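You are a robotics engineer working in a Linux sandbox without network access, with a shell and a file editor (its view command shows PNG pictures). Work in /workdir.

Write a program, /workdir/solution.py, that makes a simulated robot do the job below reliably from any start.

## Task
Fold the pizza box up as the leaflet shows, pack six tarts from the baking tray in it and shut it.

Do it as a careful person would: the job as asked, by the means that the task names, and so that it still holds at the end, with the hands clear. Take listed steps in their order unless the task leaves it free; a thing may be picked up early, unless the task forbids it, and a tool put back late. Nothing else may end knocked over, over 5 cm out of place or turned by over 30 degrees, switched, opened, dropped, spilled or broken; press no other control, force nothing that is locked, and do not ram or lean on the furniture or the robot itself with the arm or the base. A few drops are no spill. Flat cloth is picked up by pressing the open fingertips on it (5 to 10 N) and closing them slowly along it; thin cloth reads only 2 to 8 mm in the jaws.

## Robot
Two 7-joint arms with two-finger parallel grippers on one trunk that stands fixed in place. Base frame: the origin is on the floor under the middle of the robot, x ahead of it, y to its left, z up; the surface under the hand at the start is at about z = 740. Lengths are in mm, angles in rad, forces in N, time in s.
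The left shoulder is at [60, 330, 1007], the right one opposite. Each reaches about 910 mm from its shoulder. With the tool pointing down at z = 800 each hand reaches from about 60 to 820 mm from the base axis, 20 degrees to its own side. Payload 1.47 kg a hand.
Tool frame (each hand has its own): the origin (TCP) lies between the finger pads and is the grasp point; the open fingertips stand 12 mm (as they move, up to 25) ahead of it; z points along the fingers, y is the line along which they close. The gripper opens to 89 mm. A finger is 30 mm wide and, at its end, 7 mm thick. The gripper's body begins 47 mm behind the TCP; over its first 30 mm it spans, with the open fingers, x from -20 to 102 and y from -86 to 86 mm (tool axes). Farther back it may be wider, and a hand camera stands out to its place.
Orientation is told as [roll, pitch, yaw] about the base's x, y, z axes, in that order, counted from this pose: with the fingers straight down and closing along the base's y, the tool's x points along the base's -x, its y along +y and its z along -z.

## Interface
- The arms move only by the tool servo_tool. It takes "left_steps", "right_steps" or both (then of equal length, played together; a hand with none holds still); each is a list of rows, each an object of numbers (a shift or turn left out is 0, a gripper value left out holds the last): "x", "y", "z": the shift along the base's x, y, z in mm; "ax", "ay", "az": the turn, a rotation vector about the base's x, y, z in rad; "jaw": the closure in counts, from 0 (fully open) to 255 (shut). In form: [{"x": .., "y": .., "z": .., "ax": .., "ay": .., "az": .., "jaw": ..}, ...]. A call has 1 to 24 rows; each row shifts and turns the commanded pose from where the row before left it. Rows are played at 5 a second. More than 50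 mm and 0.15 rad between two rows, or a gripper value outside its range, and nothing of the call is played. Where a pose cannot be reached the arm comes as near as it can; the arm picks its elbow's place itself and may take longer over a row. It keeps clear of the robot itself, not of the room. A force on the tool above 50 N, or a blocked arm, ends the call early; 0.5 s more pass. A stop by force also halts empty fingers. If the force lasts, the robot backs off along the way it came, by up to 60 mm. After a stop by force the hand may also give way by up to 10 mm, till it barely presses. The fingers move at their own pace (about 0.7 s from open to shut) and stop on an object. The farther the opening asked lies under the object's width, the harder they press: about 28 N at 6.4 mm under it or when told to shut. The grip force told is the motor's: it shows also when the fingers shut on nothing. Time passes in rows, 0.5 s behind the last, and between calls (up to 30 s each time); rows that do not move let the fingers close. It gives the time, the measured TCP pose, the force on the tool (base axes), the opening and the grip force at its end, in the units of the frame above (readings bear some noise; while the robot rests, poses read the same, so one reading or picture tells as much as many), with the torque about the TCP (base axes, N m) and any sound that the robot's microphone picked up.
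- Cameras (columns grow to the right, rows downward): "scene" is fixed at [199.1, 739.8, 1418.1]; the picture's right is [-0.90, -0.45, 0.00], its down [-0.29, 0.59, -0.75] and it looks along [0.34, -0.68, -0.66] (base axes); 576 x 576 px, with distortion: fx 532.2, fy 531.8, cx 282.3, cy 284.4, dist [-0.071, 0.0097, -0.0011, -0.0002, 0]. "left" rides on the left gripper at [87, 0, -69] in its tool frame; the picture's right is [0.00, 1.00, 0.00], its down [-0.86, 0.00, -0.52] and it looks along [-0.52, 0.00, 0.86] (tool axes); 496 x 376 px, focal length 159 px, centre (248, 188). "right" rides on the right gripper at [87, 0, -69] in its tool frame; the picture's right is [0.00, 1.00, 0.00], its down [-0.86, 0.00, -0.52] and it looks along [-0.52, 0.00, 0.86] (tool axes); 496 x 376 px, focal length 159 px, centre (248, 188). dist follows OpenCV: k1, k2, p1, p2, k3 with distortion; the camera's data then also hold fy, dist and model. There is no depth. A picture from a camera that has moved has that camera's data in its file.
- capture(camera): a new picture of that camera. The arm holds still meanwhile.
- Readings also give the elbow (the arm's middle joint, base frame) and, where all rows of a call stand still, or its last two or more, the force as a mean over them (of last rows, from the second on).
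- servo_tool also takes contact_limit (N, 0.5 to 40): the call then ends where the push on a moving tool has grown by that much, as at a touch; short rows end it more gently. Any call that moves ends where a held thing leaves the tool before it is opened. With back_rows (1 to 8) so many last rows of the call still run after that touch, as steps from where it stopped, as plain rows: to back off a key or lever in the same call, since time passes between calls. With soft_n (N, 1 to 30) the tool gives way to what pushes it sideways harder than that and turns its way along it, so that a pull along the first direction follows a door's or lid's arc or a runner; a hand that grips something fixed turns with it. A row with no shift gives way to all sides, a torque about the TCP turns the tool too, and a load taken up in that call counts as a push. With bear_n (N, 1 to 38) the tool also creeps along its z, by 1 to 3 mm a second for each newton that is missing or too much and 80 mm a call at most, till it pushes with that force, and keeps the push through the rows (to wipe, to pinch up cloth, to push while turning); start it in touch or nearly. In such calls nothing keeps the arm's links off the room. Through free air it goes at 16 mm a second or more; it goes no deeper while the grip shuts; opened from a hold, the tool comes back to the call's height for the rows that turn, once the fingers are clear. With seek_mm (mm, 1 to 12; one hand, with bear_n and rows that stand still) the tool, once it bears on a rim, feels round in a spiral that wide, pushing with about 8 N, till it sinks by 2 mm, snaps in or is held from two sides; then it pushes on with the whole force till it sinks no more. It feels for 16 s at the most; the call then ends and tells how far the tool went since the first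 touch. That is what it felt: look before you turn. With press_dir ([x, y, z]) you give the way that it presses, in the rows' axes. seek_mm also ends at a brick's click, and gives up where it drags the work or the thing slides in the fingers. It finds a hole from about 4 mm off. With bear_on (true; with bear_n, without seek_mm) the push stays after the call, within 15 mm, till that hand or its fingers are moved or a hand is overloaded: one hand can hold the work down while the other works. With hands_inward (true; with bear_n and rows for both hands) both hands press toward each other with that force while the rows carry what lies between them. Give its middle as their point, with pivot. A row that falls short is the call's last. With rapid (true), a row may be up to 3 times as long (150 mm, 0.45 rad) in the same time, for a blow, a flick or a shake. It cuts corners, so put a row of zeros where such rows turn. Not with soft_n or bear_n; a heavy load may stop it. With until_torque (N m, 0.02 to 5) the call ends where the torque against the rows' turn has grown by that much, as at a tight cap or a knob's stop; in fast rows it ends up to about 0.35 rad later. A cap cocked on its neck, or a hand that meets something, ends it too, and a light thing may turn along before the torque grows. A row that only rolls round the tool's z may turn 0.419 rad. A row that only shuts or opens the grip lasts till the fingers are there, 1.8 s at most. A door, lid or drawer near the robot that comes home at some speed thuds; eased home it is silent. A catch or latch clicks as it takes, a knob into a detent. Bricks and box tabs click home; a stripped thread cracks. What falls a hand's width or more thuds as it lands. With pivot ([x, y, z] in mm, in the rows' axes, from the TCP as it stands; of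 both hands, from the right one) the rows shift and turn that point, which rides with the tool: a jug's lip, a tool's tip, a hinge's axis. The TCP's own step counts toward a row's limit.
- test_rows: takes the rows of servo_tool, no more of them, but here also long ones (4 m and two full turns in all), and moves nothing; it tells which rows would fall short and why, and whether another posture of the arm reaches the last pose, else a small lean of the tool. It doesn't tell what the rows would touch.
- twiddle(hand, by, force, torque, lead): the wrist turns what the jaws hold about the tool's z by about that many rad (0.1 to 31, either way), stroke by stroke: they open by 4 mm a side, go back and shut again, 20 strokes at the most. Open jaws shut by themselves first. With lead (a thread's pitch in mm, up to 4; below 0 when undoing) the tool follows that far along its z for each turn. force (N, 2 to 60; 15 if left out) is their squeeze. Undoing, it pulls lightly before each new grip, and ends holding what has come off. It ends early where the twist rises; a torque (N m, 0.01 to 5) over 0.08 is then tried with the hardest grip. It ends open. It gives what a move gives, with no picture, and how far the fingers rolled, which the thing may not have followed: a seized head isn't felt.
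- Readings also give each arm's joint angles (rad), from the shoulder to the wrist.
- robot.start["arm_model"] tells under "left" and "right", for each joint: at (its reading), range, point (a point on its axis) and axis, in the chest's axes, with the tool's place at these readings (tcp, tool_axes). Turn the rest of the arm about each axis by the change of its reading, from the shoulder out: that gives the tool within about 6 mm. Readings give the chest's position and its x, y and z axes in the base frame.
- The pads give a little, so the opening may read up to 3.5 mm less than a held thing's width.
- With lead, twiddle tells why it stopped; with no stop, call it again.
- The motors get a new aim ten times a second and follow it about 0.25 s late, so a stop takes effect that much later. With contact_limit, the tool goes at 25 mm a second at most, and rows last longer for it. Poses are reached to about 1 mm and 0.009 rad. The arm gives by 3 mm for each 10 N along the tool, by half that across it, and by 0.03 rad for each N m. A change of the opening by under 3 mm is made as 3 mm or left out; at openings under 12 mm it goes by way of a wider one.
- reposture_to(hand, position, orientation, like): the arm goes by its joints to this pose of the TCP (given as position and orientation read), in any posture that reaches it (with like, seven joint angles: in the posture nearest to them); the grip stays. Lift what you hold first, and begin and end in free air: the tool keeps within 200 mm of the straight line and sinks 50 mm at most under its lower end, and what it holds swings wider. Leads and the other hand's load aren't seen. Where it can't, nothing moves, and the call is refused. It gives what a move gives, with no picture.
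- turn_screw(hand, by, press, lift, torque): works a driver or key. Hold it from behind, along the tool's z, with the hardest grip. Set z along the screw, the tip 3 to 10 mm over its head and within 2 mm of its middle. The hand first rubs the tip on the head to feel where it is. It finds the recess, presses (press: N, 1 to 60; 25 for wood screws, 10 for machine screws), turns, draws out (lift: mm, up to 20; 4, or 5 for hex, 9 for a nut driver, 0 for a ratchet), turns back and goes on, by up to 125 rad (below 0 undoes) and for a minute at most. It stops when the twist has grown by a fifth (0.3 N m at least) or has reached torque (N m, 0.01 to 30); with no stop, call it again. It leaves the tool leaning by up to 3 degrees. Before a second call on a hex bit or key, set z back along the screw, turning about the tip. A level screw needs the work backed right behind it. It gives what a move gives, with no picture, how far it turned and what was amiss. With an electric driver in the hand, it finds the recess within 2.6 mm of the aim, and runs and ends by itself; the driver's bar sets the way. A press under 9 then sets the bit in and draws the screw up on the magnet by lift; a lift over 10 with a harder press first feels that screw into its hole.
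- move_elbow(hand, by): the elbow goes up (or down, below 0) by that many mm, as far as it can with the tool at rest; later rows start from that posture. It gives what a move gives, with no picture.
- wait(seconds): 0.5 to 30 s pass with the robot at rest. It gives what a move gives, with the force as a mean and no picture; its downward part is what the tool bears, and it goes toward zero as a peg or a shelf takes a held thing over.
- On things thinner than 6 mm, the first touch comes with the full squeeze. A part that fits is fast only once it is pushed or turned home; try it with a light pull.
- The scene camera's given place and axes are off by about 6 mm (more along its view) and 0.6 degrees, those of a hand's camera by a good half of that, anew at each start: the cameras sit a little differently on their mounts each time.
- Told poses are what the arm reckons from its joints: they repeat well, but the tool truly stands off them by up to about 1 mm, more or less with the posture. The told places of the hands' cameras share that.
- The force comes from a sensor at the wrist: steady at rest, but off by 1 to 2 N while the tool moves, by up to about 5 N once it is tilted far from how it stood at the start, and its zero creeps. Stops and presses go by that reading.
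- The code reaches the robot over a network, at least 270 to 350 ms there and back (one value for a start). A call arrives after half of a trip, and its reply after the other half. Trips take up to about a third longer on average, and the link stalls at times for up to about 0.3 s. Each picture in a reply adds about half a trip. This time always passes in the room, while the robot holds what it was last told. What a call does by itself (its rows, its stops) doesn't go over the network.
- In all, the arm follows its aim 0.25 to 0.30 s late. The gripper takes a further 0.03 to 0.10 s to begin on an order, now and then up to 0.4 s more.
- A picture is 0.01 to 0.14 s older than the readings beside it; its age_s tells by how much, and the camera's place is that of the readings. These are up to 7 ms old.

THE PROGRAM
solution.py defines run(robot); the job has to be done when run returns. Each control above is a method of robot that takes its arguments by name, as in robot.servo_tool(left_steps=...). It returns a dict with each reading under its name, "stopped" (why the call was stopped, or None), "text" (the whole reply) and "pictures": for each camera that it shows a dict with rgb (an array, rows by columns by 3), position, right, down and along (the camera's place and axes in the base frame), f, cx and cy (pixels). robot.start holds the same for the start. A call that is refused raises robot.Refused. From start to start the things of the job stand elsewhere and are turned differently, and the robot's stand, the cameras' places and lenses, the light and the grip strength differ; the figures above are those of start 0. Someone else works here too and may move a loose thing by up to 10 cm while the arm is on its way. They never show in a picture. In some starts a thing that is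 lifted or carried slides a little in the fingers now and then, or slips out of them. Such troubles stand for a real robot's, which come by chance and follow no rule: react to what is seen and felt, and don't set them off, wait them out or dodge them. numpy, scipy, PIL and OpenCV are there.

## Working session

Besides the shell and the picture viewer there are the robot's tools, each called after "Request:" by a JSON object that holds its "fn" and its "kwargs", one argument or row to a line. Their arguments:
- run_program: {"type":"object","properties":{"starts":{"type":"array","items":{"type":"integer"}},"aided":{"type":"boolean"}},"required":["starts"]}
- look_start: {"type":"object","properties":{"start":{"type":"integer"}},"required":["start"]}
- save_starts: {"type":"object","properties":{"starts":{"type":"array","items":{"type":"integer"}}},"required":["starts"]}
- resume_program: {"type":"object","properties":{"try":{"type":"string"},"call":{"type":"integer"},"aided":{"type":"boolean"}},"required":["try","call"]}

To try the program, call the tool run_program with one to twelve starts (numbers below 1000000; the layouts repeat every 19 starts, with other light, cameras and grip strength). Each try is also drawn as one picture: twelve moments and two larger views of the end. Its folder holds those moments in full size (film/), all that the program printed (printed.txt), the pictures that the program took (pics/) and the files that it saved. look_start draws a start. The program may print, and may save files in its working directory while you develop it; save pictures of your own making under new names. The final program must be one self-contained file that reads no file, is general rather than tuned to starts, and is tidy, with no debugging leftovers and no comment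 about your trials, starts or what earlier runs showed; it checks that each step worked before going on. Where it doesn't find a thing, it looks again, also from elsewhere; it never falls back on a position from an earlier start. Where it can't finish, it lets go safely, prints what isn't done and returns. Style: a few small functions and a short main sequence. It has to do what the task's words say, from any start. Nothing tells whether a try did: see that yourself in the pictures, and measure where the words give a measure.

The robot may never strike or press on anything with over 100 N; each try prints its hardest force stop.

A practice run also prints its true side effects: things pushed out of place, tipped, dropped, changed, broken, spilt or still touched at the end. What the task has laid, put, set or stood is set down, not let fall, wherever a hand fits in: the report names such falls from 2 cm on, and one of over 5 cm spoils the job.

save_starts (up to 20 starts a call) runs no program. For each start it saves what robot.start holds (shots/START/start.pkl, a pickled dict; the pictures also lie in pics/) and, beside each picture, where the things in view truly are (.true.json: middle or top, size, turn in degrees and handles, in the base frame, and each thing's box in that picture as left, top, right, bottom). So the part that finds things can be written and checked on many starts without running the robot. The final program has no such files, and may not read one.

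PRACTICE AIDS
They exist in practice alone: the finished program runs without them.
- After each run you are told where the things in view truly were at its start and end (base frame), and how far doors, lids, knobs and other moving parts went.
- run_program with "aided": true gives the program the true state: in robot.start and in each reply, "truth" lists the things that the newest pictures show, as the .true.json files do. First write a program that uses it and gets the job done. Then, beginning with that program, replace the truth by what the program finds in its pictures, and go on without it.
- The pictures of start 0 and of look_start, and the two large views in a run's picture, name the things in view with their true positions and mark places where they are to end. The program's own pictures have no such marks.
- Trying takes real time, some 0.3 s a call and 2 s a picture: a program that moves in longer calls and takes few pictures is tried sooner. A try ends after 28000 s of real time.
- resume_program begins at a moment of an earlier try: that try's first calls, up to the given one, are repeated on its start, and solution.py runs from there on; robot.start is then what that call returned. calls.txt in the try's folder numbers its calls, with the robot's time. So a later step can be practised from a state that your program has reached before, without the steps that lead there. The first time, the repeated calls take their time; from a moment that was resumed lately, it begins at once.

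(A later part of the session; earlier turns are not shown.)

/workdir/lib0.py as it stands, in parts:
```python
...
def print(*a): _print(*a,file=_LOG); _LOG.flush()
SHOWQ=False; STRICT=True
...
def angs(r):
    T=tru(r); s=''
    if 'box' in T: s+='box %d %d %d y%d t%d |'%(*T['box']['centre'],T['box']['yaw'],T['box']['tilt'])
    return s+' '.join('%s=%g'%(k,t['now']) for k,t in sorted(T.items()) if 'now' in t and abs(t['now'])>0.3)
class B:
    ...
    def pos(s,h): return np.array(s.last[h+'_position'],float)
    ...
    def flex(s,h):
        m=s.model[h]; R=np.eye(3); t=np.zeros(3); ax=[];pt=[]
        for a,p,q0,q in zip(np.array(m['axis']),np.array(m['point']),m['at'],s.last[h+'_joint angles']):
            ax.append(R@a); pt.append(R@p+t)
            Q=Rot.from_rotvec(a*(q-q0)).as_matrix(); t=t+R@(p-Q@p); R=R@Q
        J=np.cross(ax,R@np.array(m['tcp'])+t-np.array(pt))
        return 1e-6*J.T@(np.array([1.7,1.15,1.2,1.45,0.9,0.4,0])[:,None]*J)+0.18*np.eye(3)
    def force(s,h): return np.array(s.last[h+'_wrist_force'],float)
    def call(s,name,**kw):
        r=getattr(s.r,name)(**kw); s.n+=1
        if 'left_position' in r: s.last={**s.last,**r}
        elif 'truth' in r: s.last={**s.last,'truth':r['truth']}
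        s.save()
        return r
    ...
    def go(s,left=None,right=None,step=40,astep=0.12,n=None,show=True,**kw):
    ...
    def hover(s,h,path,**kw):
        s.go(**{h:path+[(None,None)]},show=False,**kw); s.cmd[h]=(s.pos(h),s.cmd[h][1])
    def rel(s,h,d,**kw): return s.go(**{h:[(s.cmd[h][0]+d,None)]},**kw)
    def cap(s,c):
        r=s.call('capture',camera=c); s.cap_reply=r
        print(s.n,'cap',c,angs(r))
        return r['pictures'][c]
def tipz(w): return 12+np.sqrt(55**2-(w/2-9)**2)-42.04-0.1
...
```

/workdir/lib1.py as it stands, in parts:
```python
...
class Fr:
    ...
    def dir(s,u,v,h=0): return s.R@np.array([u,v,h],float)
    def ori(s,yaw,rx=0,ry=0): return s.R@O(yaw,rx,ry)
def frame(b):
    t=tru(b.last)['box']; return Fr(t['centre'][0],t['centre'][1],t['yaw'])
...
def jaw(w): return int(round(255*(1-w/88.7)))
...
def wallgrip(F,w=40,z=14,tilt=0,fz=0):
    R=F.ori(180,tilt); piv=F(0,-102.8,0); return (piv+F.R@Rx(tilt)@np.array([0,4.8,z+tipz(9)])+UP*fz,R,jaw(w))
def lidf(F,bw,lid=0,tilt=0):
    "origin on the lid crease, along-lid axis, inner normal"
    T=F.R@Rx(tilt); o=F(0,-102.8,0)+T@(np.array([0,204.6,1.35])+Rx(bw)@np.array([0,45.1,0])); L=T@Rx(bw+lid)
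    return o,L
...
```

```bash
cd /workdir && cat >> lib1.py <<'E'
def lidpush(F,bw,lid,s,lean,w=0,off=0):
    o,L=lidf(F,bw,lid); R=F.ori(180,-lean); P=o+L@[0,s,-1.35-off]
    nt=R.T@L[:,2]; pts=[np.array([0,w/2+a,tipz(w)-d]) for a,d in ((0,0),(7,0),(13,5))]+([np.array([0,-7,tipz(0)])] if w==0 else [])
    k=max(pts,key=lambda q:q@nt); ref=pts[0]; P=P-L[:,2]*((k-ref)@nt)
    return (P-R@ref,R,jaw(w))
def frontfinger(F,v,z,lean=45,u=0):
    R=F.ori(180,lean); return (F(u,v,z)-R@[0,0,tipz(0)],R,255)
E
cat > exp/e28.py <<'E'
def run(robot):
    global SHOWQ; SHOWQ=True
    b=B(robot,(48,177)); F=frame(b); h='right'
    b.go(right=[wallgrip(F,40)],n=3); b.go(right=[wallgrip(F,40,80),frontfinger(F,-95,90)])
    b.hover(h,[frontfinger(F,-94,60)]); f0=b.force(h); C=b.flex(h)
    p,R,j=frontfinger(F,-94,47.8+5); b.go(right=[(p-C@UP*10,R,j)],n=4); b.rel(h,C@(b.force(h)-f0-UP*12),n=2)
    b.go(left=[(F(0,400,260),F.ori(180,-40),255),lidpush(F,35,4,185,55,off=40),lidpush(F,35,4,172,55,off=12)]); b.cap('left')
    for bw,lid,s,le in ((42,6,170,55),(55,9,165,48),(70,13,155,40),(85,18,145,32),(90,28,130,26),(90,36,120,22),(90,42,110,20),(90,48,100,20),(90,54,90,20),(90,60,82,20)):
        b.go(left=[lidpush(F,bw,lid,s,le)],n=3); print('   aim',bw,lid,b.force('right'))
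    b.cap('right'); b.cap('left')
    b.go(left=[lidpush(F,90,60,80,20,w) for w in range(15,86,7)],n=1)
    for lid in (65,70,74): b.go(left=[lidpush(F,90,lid,74,20,85)],n=3)
    b.cap('right'); b.cap('left'); b.cap('scene')
E
cat lib0.py lib1.py exp/e28.py > solution.py
```

```text
(no output)
```

Request:
{"fn": "resume_program", "kwargs": {
  "try": "048_start0",
  "call": 177,
  "aided": true
}}

```text
start 0: the program ran to its end; ended at 439 s after 26 calls; force stops 0; side effects: pizza box roll is still touched; pizza box lid is still touched; pizza box flap is still touched; picture: runs/049_start0/film.png
truly, at the start (base frame, mm): pizza box middle [590.0, 131.0, 741.0], turned 0.0 degrees; tart middle [659.0, -205.0, 754.0], turned 14.0 degrees; pizza box inside top [590.0, 132.0, 743.0], turned 0.0 degrees; tart middle [661.0, -122.0, 754.0], turned -43.0 degrees; tart middle [493.0, -118.0, 754.0], turned 89.0 degrees; tart middle [577.0, -120.0, 754.0], turned -157.0 degrees; tart middle [491.0, -201.0, 754.0], turned 146.0 degrees; tart middle [575.0, -203.0, 754.0], turned -100.0 degrees; pizza box left side middle [471.0, 130.0, 741.0], turned to 0.0 degrees (shut 90.0, open 0.0); baking tray middle [576.0, -162.0, 744.0], turned 89.0 degrees; pizza box left front ear middle [472.0, 3.0, 741.0], turned to -0.0 degrees (shut 90.0, open 0.0); pizza box left back ear middle [471.0, 254.0, 741.0], turned to 0.0 degrees (shut 90.0, open 0.0); rinse arm middle [655.0, -360.0, 762.0], turned 0.0 degrees; wash nozzle middle [545.0, -515.0, 764.0], turned -90.0 degrees; wash arm middle [655.0, -435.0, 764.0], turned 0.0 degrees; pizza box front wall middle [591.0, 6.0, 741.0], turned to -0.0 degrees (shut 90.0, open 0.0)
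truly, at the end (base frame, mm): pizza box middle [470.0, 72.0, 741.0], turned 0.0 degrees; pizza box inside top [470.0, 74.0, 743.0], turned 0.0 degrees; tart middle [493.0, -118.0, 754.0], turned 89.0 degrees; tart middle [577.0, -120.0, 754.0], turned -157.0 degrees; tart middle [575.0, -203.0, 754.0], turned -100.0 degrees; pizza box wall top middle [470.0, -26.0, 787.0], turned to 89.6 degrees (shut 90.0, open 0.0); pizza box lid flap middle [470.0, -23.0, 836.0], turned to 59.6 degrees (shut 90.0, open 0.0); pizza box front wall middle [470.0, -29.0, 764.0], turned to 89.3 degrees (shut 90.0, open 0.0); pizza box inner wall middle [470.0, -22.0, 764.0], turned to 89.5 degrees (shut 90.0, open 0.0); pizza box back wall middle [470.0, 174.0, 764.0], turned to 90.5 degrees (shut 90.0, open 0.0); pizza box lid middle [470.0, 82.0, 817.0], turned to 70.8 degrees (shut 90.0, open 0.0); pizza box right back ear middle [542.0, 171.0, 764.0], turned to 90.0 degrees (shut 90.0, open 0.0); pizza box left lid wing middle [378.0, 74.0, 802.0], turned to 87.1 degrees (shut 90.0, open 0.0); pizza box right lid wing middle [563.0, 73.0, 802.0], turned to 87.1 degrees (shut 90.0, open 0.0); pizza box left side middle [374.0, 73.0, 764.0], turned to 89.2 degrees (shut 90.0, open 0.0); pizza box right side middle [567.0, 72.0, 764.0], turned to 89.2 degrees (shut 90.0, open 0.0)
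truly, parts that move: pizza box left side turns from 90 (shut) to 0 (open) degrees: 0 at the start, 0 to 89.3 on the way, 89.2 at the end; pizza box left front ear turns from 90 (shut) to 0 (open) degrees: -0 at the start, -0 to 89.6 on the way, 89.6 at the end; pizza box left back ear turns from 90 (shut) to 0 (open) degrees: 0 at the start, 0 to 90.1 on the way, 90 at the end; pizza box front wall turns from 90 (shut) to 0 (open) degrees: -0 at the start, -0 to 89.6 on the way, 89.3 at the end; pizza box wall top turns from 90 (shut) to 0 (open) degrees: 90.9 at the start, 89.6 to 90.9 on the way, 89.6 at the end; pizza box inner wall turns from 90 (shut) to 0 (open) degrees: 89.7 at the start, 89.5 to 90 on the way, 89.5 at the end; pizza box right front ear turns from 90 (shut) to 0 (open) degrees: 89.6 at the start, 89.6 to 89.6 on the way, 89.6 at the end; pizza box right side turns from 90 (shut) to 0 (open) degrees: 89.3 at the start, 89.2 to 89.3 on the way, 89.2 at the end
```

```bash
cd /workdir && ./lg 'LF|RF|WT|IW|LS|RS|FW'; ./mont - 3 1.1
```

```text
/workdir/runs/049_start0
178 r [470.6 -25.5 778.8] e [ 0.6 -0.5  0.1] F [ 0.2 -0.3 -0.5] w 40.3 q 1.4 0.6 -0.9 2.0 0.7 0.8 0.2   box 470 73 741 y0 t0 |FL=60 LID=4
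179 r [470.6 -39.4 847.1] e [ 0.6 -0.3  0. ] F [-0.5 -0.2  0.5] w 0.0 q 1.1 0.3 -0.8 2.3 1.4 0.9 -0.7   box 470 73 741 y0 t0 |FL=60 LID=4
181 r [468.3 -38.3 807.6] e [0.9 1.5 3.7] F [-1.6 -1.2  9.2] w 0.0 q 1.1 0.4 -0.7 2.3 1.5 1.0 -0.8   box 471 73 741 y0 t0 |FL=60 LID=4
182 r [468.2 -38.4 807.3] e [2.4 2.1 5.7] F [ 0.7  0.5 10.9] w 0.0 q 1.1 0.4 -0.7 2.3 1.5 1.0 -0.8   box 471 73 741 y0 t0 |FL=60 LID=4
183 l [469.4 381.6 868.8] e [-0.6  0.1 -0.3] F [ 0.1 -0.2  0.6] w 0.0 q -0.5 0.3 -0.1 2.1 0.8 1.4 -1.0   box 471 73 741 y0 t0 |FL=60 LID=4 LW=85.4 RW=86
184 cap left box 471 73 741 y0 t0 |FL=60 LID=4 LW=85.4 RW=86
185 l [470.  351.9 902.9] e [ 0.   0.5 -0.2] F [-0.1  0.   0.1] w 0.0 q -0.4 0.2 -0.1 2.1 0.8 1.4 -0.9   box 471 73 741 y0 t0 |FL=59.9 LID=4.8 LW=85.4 RW=86
   aim 42 6 [ 1.2  0.4 11.2]
186 l [469.7 301.9 937.5] e [-0.3  0.6 -0.2] F [0.2 0.4 0. ] w 0.0 q -0.3 0.0 0.0 2.2 0.8 1.3 -0.7   box 470 73 742 y0 t0 |FL=59.9 LID=7.2 LW=85.4 RW=86
   aim 55 9 [ 1.5  0.6 10.5]
187 l [469.6 234.4 954.5] e [-0.4  0.3 -0.4] F [0.  0.1 0.1] w 0.0 q -0.2 -0.1 0.1 2.3 0.8 1.2 -0.5   box 470 73 742 y0 t0 |FL=59.8 LID=10 LW=85.4 RW=85.9
   aim 70 13 [ 1.3  0.7 10.7]
188 l [469.9 166.8 949.5] e [-0.1  1.1 -0.1] F [0.  0.1 0.5] w 0.0 q -0.1 -0.1 0.3 2.3 0.7 1.0 -0.3   box 470 73 742 y0 t1 |FL=59.8 LID=12.7 LW=85.4 RW=85.9
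   aim 85 18 [ 0.9  0.3 11.2]
189 l [469.9 129.9 925.5] e [-0.1  0.7  0. ] F [0.  0.7 1.3] w 0.0 q -0.1 -0.1 0.3 2.3 0.6 0.9 -0.1   box 470 73 742 y0 t0 |FL=59.8 LID=26.3 LW=85.4 RW=85.9
   aim 90 28 [ 0.7  0.6 11.1]
190 l [470.  117.9 909. ] e [0.  0.5 0.1] F [-0.1  0.6  1.2] w 0.0 q -0.0 -0.0 0.4 2.3 0.5 0.8 -0.0   box 470 73 742 y0 t0 |FL=59.8 LID=34.3 LW=85.4 RW=85.9
   aim 90 36 [ 1.   0.7 11.1]
191 l [469.7 113.3 893.8] e [-0.3  0.4 -0.2] F [0.5 0.8 1.1] w 0.0 q -0.0 0.0 0.4 2.3 0.5 0.8 0.0   box 470 73 741 y0 t0 |FL=59.8 LID=40.4 LW=85.4 RW=85.9
   aim 90 42 [ 1.   0.5 11.3]
192 l [469.4 111.2 878.9] e [-0.6 -0.2 -0.1] F [0.4 0.4 1.8] w 0.0 q -0.0 0.0 0.4 2.3 0.5 0.7 0.0   box 470 73 741 y0 t0 |FL=59.8 LID=46.6 LW=85.4 RW=85.9
   aim 90 48 [ 0.9  0.5 11. ]
193 l [470.  112.8 864.9] e [0.  0.6 0.2] F [ 0.3 -0.2  2.4] w 0.0 q -0.0 0.1 0.4 2.3 0.5 0.7 0.0   box 470 73 741 y0 t0 |FL=59.8 LID=52.3 LW=86.7 RW=86.7
   aim 90 54 [ 0.7  0.4 11.3]
194 l [469.2 114.3 852.5] e [-0.8  1.   0.2] F [ 0.5 -0.3  2.1] w 0.0 q -0.0 0.1 0.4 2.3 0.5 0.6 -0.0   box 470 73 741 y0 t0 |FL=59.8 LID=58.3 LW=86.9 RW=86.8
   aim 90 60 [ 0.6  0.5 11.2]
195 cap right box 470 73 741 y0 t0 |BW=90.5 FL=59.8 LB=90.1 LID=58.3 LW=86.9 RW=86.8
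196 cap left box 470 73 741 y0 t0 |BW=90.5 FL=59.8 LB=90.1 LID=58.3 LW=86.9 RB=90.1 RW=86.8
197 l [470.2 152.  826.8] e [ 0.2  0.7 -0. ] F [ 0.6 -0.1  1.8] w 85.7 q -0.1 0.1 0.4 2.4 0.5 0.6 -0.1   box 470 72 741 y0 t0 |BW=90.5 FL=59.8 LB=90 LID=58.6 LW=86.9 RB=90 RW=86.8
198 l [469.8 154.3 817.8] e [-0.2  1.2  0.2] F [ 0.2 -0.3  1.9] w 85.7 q -0.1 0.1 0.4 2.4 0.5 0.6 -0.2   box 470 72 741 y0 t0 |BW=90.5 FL=59.8 LB=90 LID=63.3 LW=87 RB=90 RW=86.9
199 l [469.8 151.1 810.3] e [-0.2  0.8 -0.9] F [0.1 0.6 1.4] w 85.1 q -0.1 0.2 0.4 2.4 0.5 0.5 -0.2   box 470 72 741 y0 t0 |BW=90.5 FL=59.8 LB=90 LID=69.4 LW=87.1 RB=90 RW=87.1
200 l [470.1 149.2 808.3] e [0.1 0.6 2. ] F [-1.1  0.9  4.7] w 86.0 q -0.1 0.2 0.4 2.4 0.6 0.5 -0.2   box 470 72 741 y0 t0 |BW=90.5 FL=59.6 LB=90 LID=70.8 LW=87.1 RB=90 RW=87.1
201 cap right box 470 72 741 y0 t0 |BW=90.5 FL=59.6 LB=90 LID=70.8 LW=87.1 RB=90 RW=87.1
202 cap left box 470 72 741 y0 t0 |BW=90.5 FL=59.6 LB=90 LID=70.8 LW=87.1 RB=90 RW=87.1
203 cap scene box 470 72 741 y0 t0 |BW=90.5 FL=59.6 LID=70.8 LW=87.1 RB=90 RW=87.1
```

View /workdir/tmp/a.png

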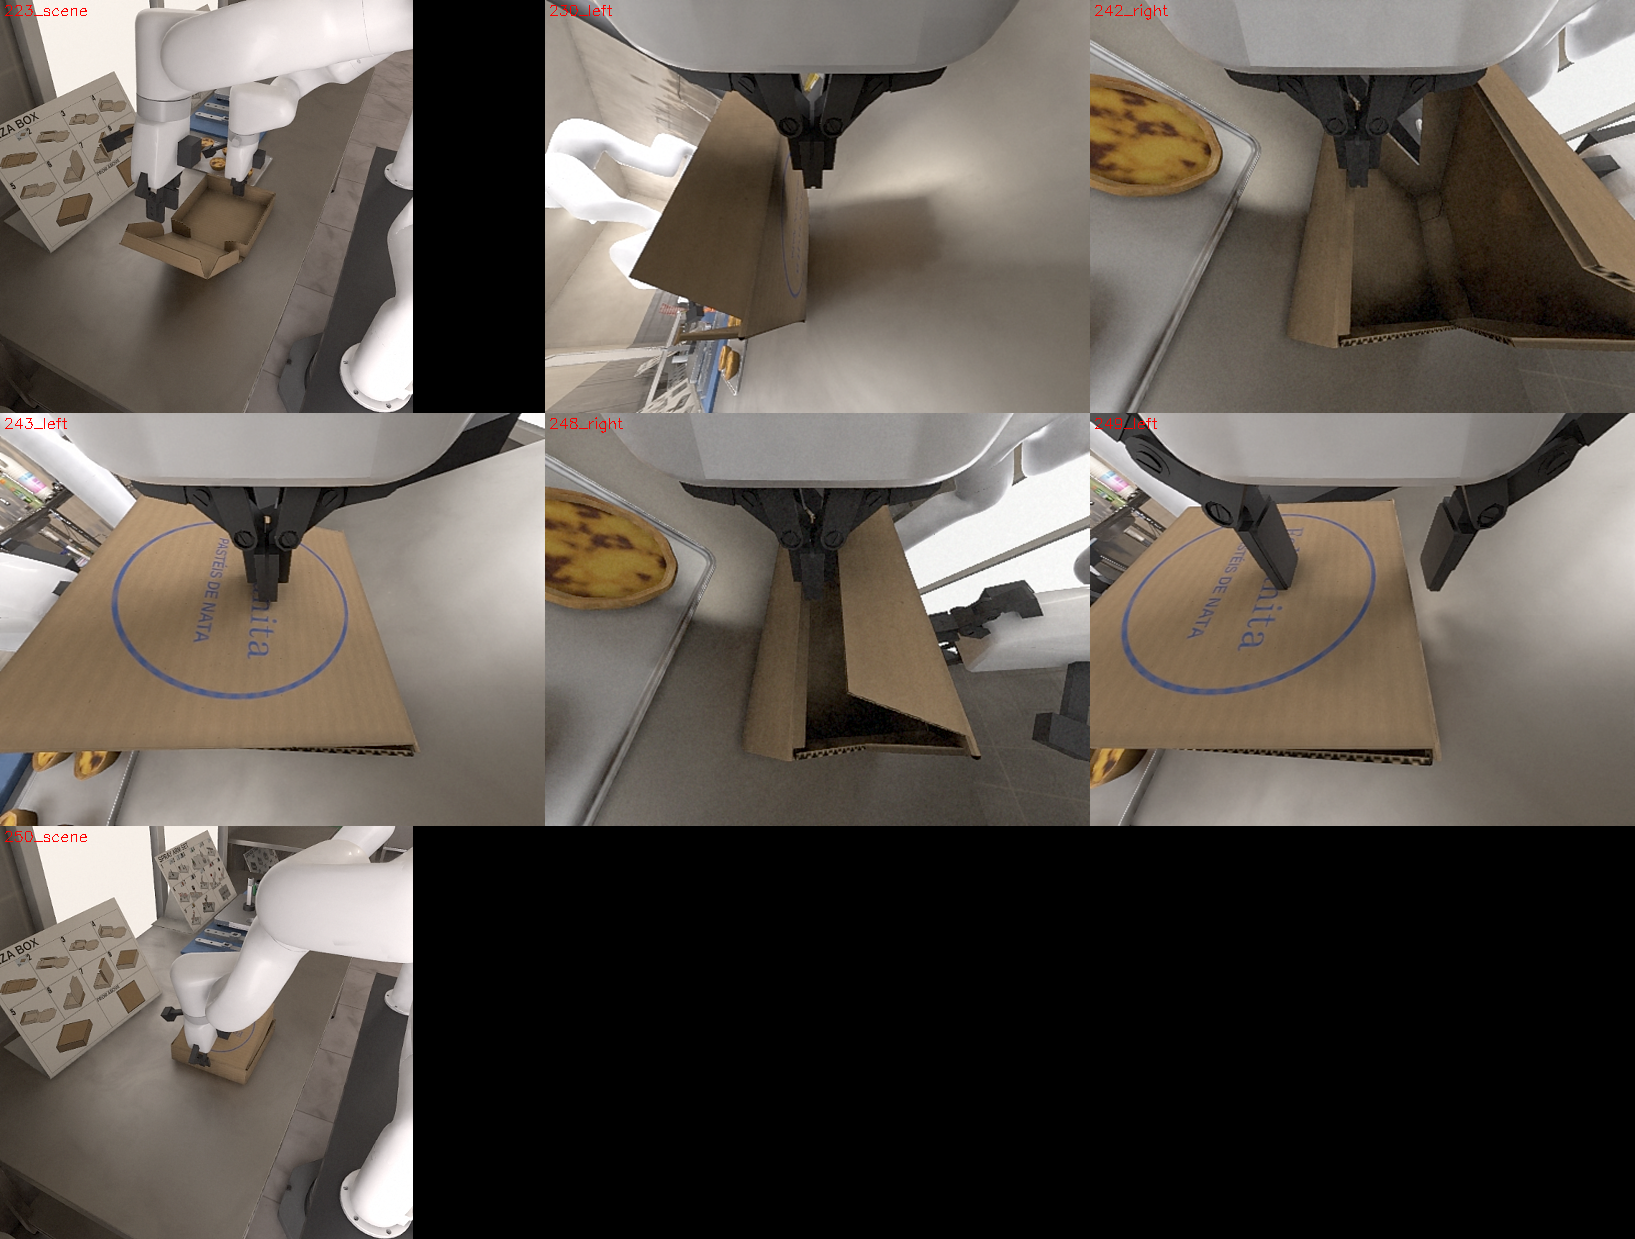

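```bash
cd /workdir && cat >> lib1.py <<'E'
def lower(F,v,z,w=60,lean=45):
    R=F.ori(180,lean); return (F(0,v,z)-R@[0,-w/2,tipz(w)],R,jaw(w))
E
cat > exp/e29.py <<'E'
def run(robot):
    global SHOWQ; SHOWQ=False
    b=B(robot,(49,198)); F=frame(b); h='right'
    p=b.pos(h); b.go(right=[(p+F.dir(0,-3,3),None),(p+F.dir(0,-45,15),None)],n=3)
    b.go(right=[lower(F,-135,88)],left=[lidpush(F,90,75,74,20,85)],n=5); b.cap('right')
    for v,z in ((-108,83),(-101,79),(-94,76),(-88,73),(-85,72)):
        b.go(right=[lower(F,v,z)],n=2); print('    ',b.force('left'))
    b.cap('right')
    for lid,v,z in ((78,-86,65),(81,-87,58),(83,-88,56)):
        b.go(right=[lower(F,v,z)],left=[lidpush(F,90,lid,74,20,85)],n=3)
    b.cap('right')
    b.go(right=[lower(F,-100,58),lower(F,-130,75)],n=3); b.cap('right')
    for lid in (86,89,91,93):
        r=b.go(left=[lidpush(F,90,lid,73,16,85)],n=3); print(r.get('heard'))
    b.cap('right')
    b.call('wait',seconds=6)
    b.go(left=[lidpush(F,90,90,70,16,85,off=10),lidpush(F,90,90,70,16,85,off=80)],n=3); b.cap('right'); b.cap('left')
    r=b.call('wait',seconds=30); print(angs(r)); b.cap('scene'); b.cap('right')
E
cat lib0.py lib1.py exp/e29.py > solution.py
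```

```text
(no output)
```

Request:
{"fn": "resume_program", "kwargs": {
  "try": "049_start0",
  "call": 198,
  "aided": true
}}

```text
start 0: the program ran to its end; ended at 503 s after 28 calls; force stops 0; side effects: pizza box lid is still touched; picture: runs/050_start0/film.png
truly, at the start (base frame, mm): pizza box middle [590.0, 131.0, 741.0], turned 0.0 degrees; tart middle [659.0, -205.0, 754.0], turned 14.0 degrees; pizza box inside top [590.0, 132.0, 743.0], turned 0.0 degrees; tart middle [661.0, -122.0, 754.0], turned -43.0 degrees; tart middle [493.0, -118.0, 754.0], turned 89.0 degrees; tart middle [577.0, -120.0, 754.0], turned -157.0 degrees; tart middle [491.0, -201.0, 754.0], turned 146.0 degrees; tart middle [575.0, -203.0, 754.0], turned -100.0 degrees; pizza box left side middle [471.0, 130.0, 741.0], turned to 0.0 degrees (shut 90.0, open 0.0); baking tray middle [576.0, -162.0, 744.0], turned 89.0 degrees; pizza box left front ear middle [472.0, 3.0, 741.0], turned to -0.0 degrees (shut 90.0, open 0.0); pizza box left back ear middle [471.0, 254.0, 741.0], turned to 0.0 degrees (shut 90.0, open 0.0); rinse arm middle [655.0, -360.0, 762.0], turned 0.0 degrees; wash nozzle middle [545.0, -515.0, 764.0], turned -90.0 degrees; wash arm middle [655.0, -435.0, 764.0], turned 0.0 degrees; pizza box front wall middle [591.0, 6.0, 741.0], turned to -0.0 degrees (shut 90.0, open 0.0)
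truly, at the end (base frame, mm): pizza box middle [470.0, 73.0, 741.0], turned 0.0 degrees; tart middle [659.0, -205.0, 754.0], turned 14.0 degrees; pizza box inside top [470.0, 75.0, 743.0], turned 0.0 degrees; tart middle [661.0, -122.0, 754.0], turned -43.0 degrees; tart middle [496.0, -123.0, 754.0], turned 93.0 degrees; tart middle [577.0, -120.0, 754.0], turned -157.0 degrees; tart middle [491.0, -201.0, 754.0], turned 146.0 degrees; tart middle [575.0, -203.0, 754.0], turned -100.0 degrees; pizza box lid middle [470.0, 115.0, 852.0], turned to 60.2 degrees (shut 90.0, open 0.0); pizza box wall top middle [470.0, -25.0, 787.0], turned to 89.6 degrees (shut 90.0, open 0.0); pizza box front wall middle [470.0, -29.0, 764.0], turned to 89.3 degrees (shut 90.0, open 0.0); pizza box inner wall middle [470.0, -22.0, 764.0], turned to 89.5 degrees (shut 90.0, open 0.0); pizza box left lid wing middle [377.0, 101.0, 841.0], turned to 85.6 degrees (shut 90.0, open 0.0); pizza box right lid wing middle [563.0, 100.0, 841.0], turned to 86.3 degrees (shut 90.0, open 0.0); pizza box back wall middle [470.0, 180.0, 764.0], turned to 76.5 degrees (shut 90.0, open 0.0); pizza box left back ear middle [399.0, 172.0, 764.0], turned to 88.5 degrees (shut 90.0, open 0.0)
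truly, parts that move: pizza box left side turns from 90 (shut) to 0 (open) degrees: 0 at the start, 0 to 89.2 on the way, 89.2 at the end; pizza box left front ear turns from 90 (shut) to 0 (open) degrees: -0 at the start, -0 to -0 on the way, -0 at the end; pizza box left back ear turns from 90 (shut) to 0 (open) degrees: 0 at the start, 0 to 90 on the way, 88.5 at the end; pizza box front wall turns from 90 (shut) to 0 (open) degrees: -0 at the start, -0 to 89.5 on the way, 89.3 at the end; pizza box wall top turns from 90 (shut) to 0 (open) degrees: 90.7 at the start, 89.6 to 90.7 on the way, 89.6 at the end; pizza box inner wall turns from 90 (shut) to 0 (open) degrees: 89.9 at the start, 89.5 to 89.9 on the way, 89.5 at the end; pizza box right front ear turns from 90 (shut) to 0 (open) degrees: 89.6 at the start, 89.6 to 89.6 on the way, 89.6 at the end; pizza box lid flap turns from 90 (shut) to 0 (open) degrees: 60 at the start, 30.1 to 77 on the way, 30.1 at the end
```

```bash
cd /workdir && ./lg 'LF|RF|WT|IW|LS|RS|FW'; ./mont - 4 0.9
```

```text
/workdir/runs/050_start0
199 r [467.7 -83.6 821.6] e [-0.2  0.4 -0.6] F [ 0.  -0.2  0.4] w 0.0   box 470 72 741 y0 t0 |BW=90.5 FL=59.8 LB=90 LID=63.5 RB=90
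200 l [469.8 148.3 805.2] e [-0.2  1.1  0.2] F [1.2 0.1 1.8] w 85.7   box 470 71 741 y0 t0 |BW=90.5 FL=59.7 LB=90 LID=73.6 RB=90
200 r [469.2 -98.6 820.5] e [-0.8  0.2 -0.9] F [-0.2 -0.4  0.5] w 60.5   box 470 71 741 y0 t0 |BW=90.5 FL=59.7 LB=90 LID=73.6 RB=90
201 cap right box 470 71 741 y0 t0 |BW=90.5 FL=59.7 LB=90 LID=73.6 LW=87.2 RB=90
202 r [469.6 -70.8 815.7] e [-0.4  1.  -0.7] F [-0.2 -0.6  0.5] w 60.5   box 470 71 741 y0 t0 |BW=90.5 FL=59.7 LB=90 LID=73.8 LW=87.2 RB=90
     [ 0.7 -0.5  1.6]
203 r [469.6 -64.2 811.5] e [-0.4  0.6 -0.9] F [-0.1 -1.3  0.7] w 60.5   box 470 74 741 y0 t0 |BW=90.4 FL=64.6 LB=89.9 LID=74.8 LW=87.2 RB=89.9
     [0.2 0.2 0.8]
204 r [469.9 -58.  808.8] e [-0.1 -0.2 -0.6] F [-0.5 -1.6  0.6] w 59.9   box 470 80 741 y0 t0 |BW=90.3 FL=65.5 LB=89.7 LID=76.1 LW=87.2 RB=89.7
     [0.4 0.2 0.9]
205 r [470.  -52.5 806.1] e [ 0.  -0.7 -0.3] F [ 0.  -2.7  1.2] w 60.5   box 470 81 741 y0 t0 |BW=89.8 FL=75.5 LB=89.6 LID=77 LW=87.2 RB=89.6
     [0.5 1.9 0.1]
206 r [469.5 -49.  805.5] e [-0.5 -0.2  0.1] F [ 0.3 -2.6  1.4] w 60.8   box 470 81 741 y0 t0 |BW=89.8 FL=77 LB=89.5 LID=77.7 LW=87.2 RB=89.5
     [ 0.2  2.1 -0.1]
207 cap right box 470 81 741 y0 t0 |BW=89.8 FL=77 LB=89.6 LID=77.7 LW=87.2 RB=89.6 RW=87.2
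208 l [470.6 147.7 802. ] e [0.6 1.5 0.7] F [0.4 2.5 2.1] w 86.0   box 470 81 741 y0 t0 |BW=90.5 FL=76.9 LB=89.9 LID=79.1 LW=87.3 RB=89.9 RW=87.3
208 r [469.5 -50.4 798.4] e [-0.5 -0.6 -0. ] F [-0.3 -2.2  1.3] w 60.8   box 470 81 741 y0 t0 |BW=90.5 FL=76.9 LB=89.9 LID=79.1 LW=87.3 RB=89.9 RW=87.3
209 l [470.6 147.8 799.3] e [0.6 2.3 1.8] F [-1.8  4.3  6.4] w 86.0   box 470 81 741 y0 t0 |BW=90.3 FL=76.2 LB=89.8 LID=79.5 LW=87.3 RB=89.8 RW=87.3
209 r [471.  -50.7 793.4] e [1.  0.1 2. ] F [-0.6 -3.6  5.2] w 61.2   box 470 81 741 y0 t0 |BW=90.3 FL=76.2 LB=89.8 LID=79.5 LW=87.3 RB=89.8 RW=87.3
210 l [470.8 147.3 798.7] e [0.8 2.2 3.8] F [-2.3  5.1  9.6] w 86.8   box 470 81 741 y0 t0 |BW=90.3 FL=76.2 LB=89.8 LID=79.5 LW=87.3 RB=89.8 RW=87.3
210 r [471.  -52.  791.8] e [ 1.  -0.2  2.4] F [-0.3 -3.5  4.9] w 61.2   box 470 81 741 y0 t0 |BW=90.3 FL=76.2 LB=89.8 LID=79.5 LW=87.3 RB=89.8 RW=87.3
211 cap right box 470 81 741 y0 t0 |BW=90.3 FL=76.2 LB=89.8 LID=79.5 LW=87.3 RB=89.8 RW=87.3
212 (slip stop row 5 )
213 r [469.8 -93.4 808.1] e [-0.2  0.4 -0.3] F [ 0.1 -0.3  0.3] w 59.9   box 470 77 741 y0 t0 |BW=90.5 FL=60.1 LB=89.9 LID=83.1 LW=87.4 RB=89.9 RW=87.3
214 cap right box 470 77 741 y0 t0 |BW=90.4 FL=60.1 LB=89.9 LID=83.1 RB=89.9 RW=87.3
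215 l [470.1 145.2 795.4] e [ 0.1 -0.4  1.3] F [-0.7  0.4  3. ] w 84.8   box 470 78 741 y0 t0 |BW=90.5 FL=52.4 LB=90 LID=84.8 RB=90 RW=87.4
None
216 l [470.  144.4 792.7] e [ 0.  -1.   2.4] F [-1.6  0.1  6. ] w 85.1   box 470 78 741 y0 t0 |BW=90.6 FL=42.5 LB=90 LID=86 RB=90 RW=87.4
None
217 l [470.3 144.2 791.6] e [ 0.3 -1.2  3.8] F [-2.6 -0.3  8.7] w 86.0   box 470 78 741 y0 t0 |BW=90.5 FL=37.6 LB=90 LID=86.5 RB=90 RW=87.4
None
218 l [470.6 143.6 790.3] e [ 0.6 -1.8  5.1] F [-3.  -0.9 11.7] w 86.8   box 470 78 741 y0 t0 |BW=90.5 FL=33.4 LB=90 LID=86.9 RB=90 RW=87.4
None
219 cap right box 470 78 741 y0 t0 |BW=90.5 FL=33.1 LB=90 LID=86.9 RB=90 RW=87.4
221 l [469.9 148.5 869.2] e [-0.1  0.1  0.2] F [ 0.4 -0.3  0.1] w 84.4   box 470 73 741 y0 t0 |BW=76.6 LB=88.5 LID=60.2 LW=85.8 RB=88.5 RW=86.3
222 cap right box 470 73 741 y0 t0 |BW=76.5 LB=88.5 LID=60.1 LW=85.8 RB=88.5 RW=86.3
223 cap left box 470 73 741 y0 t0 |BW=76.5 LB=88.5 LID=60.2 LW=85.8 RW=86.3
box 470 73 741 y0 t0 |BW=76.5 LB=88.5 LID=60.2 LW=85.6 RW=86.3
225 cap scene box 470 73 741 y0 t0 |BW=76.5 LB=88.5 LID=60.2 LW=85.6 RW=86.3
226 cap right box 470 73 741 y0 t0 |BW=76.5 LB=88.5 LID=60.2 LW=85.6 RW=86.3
```

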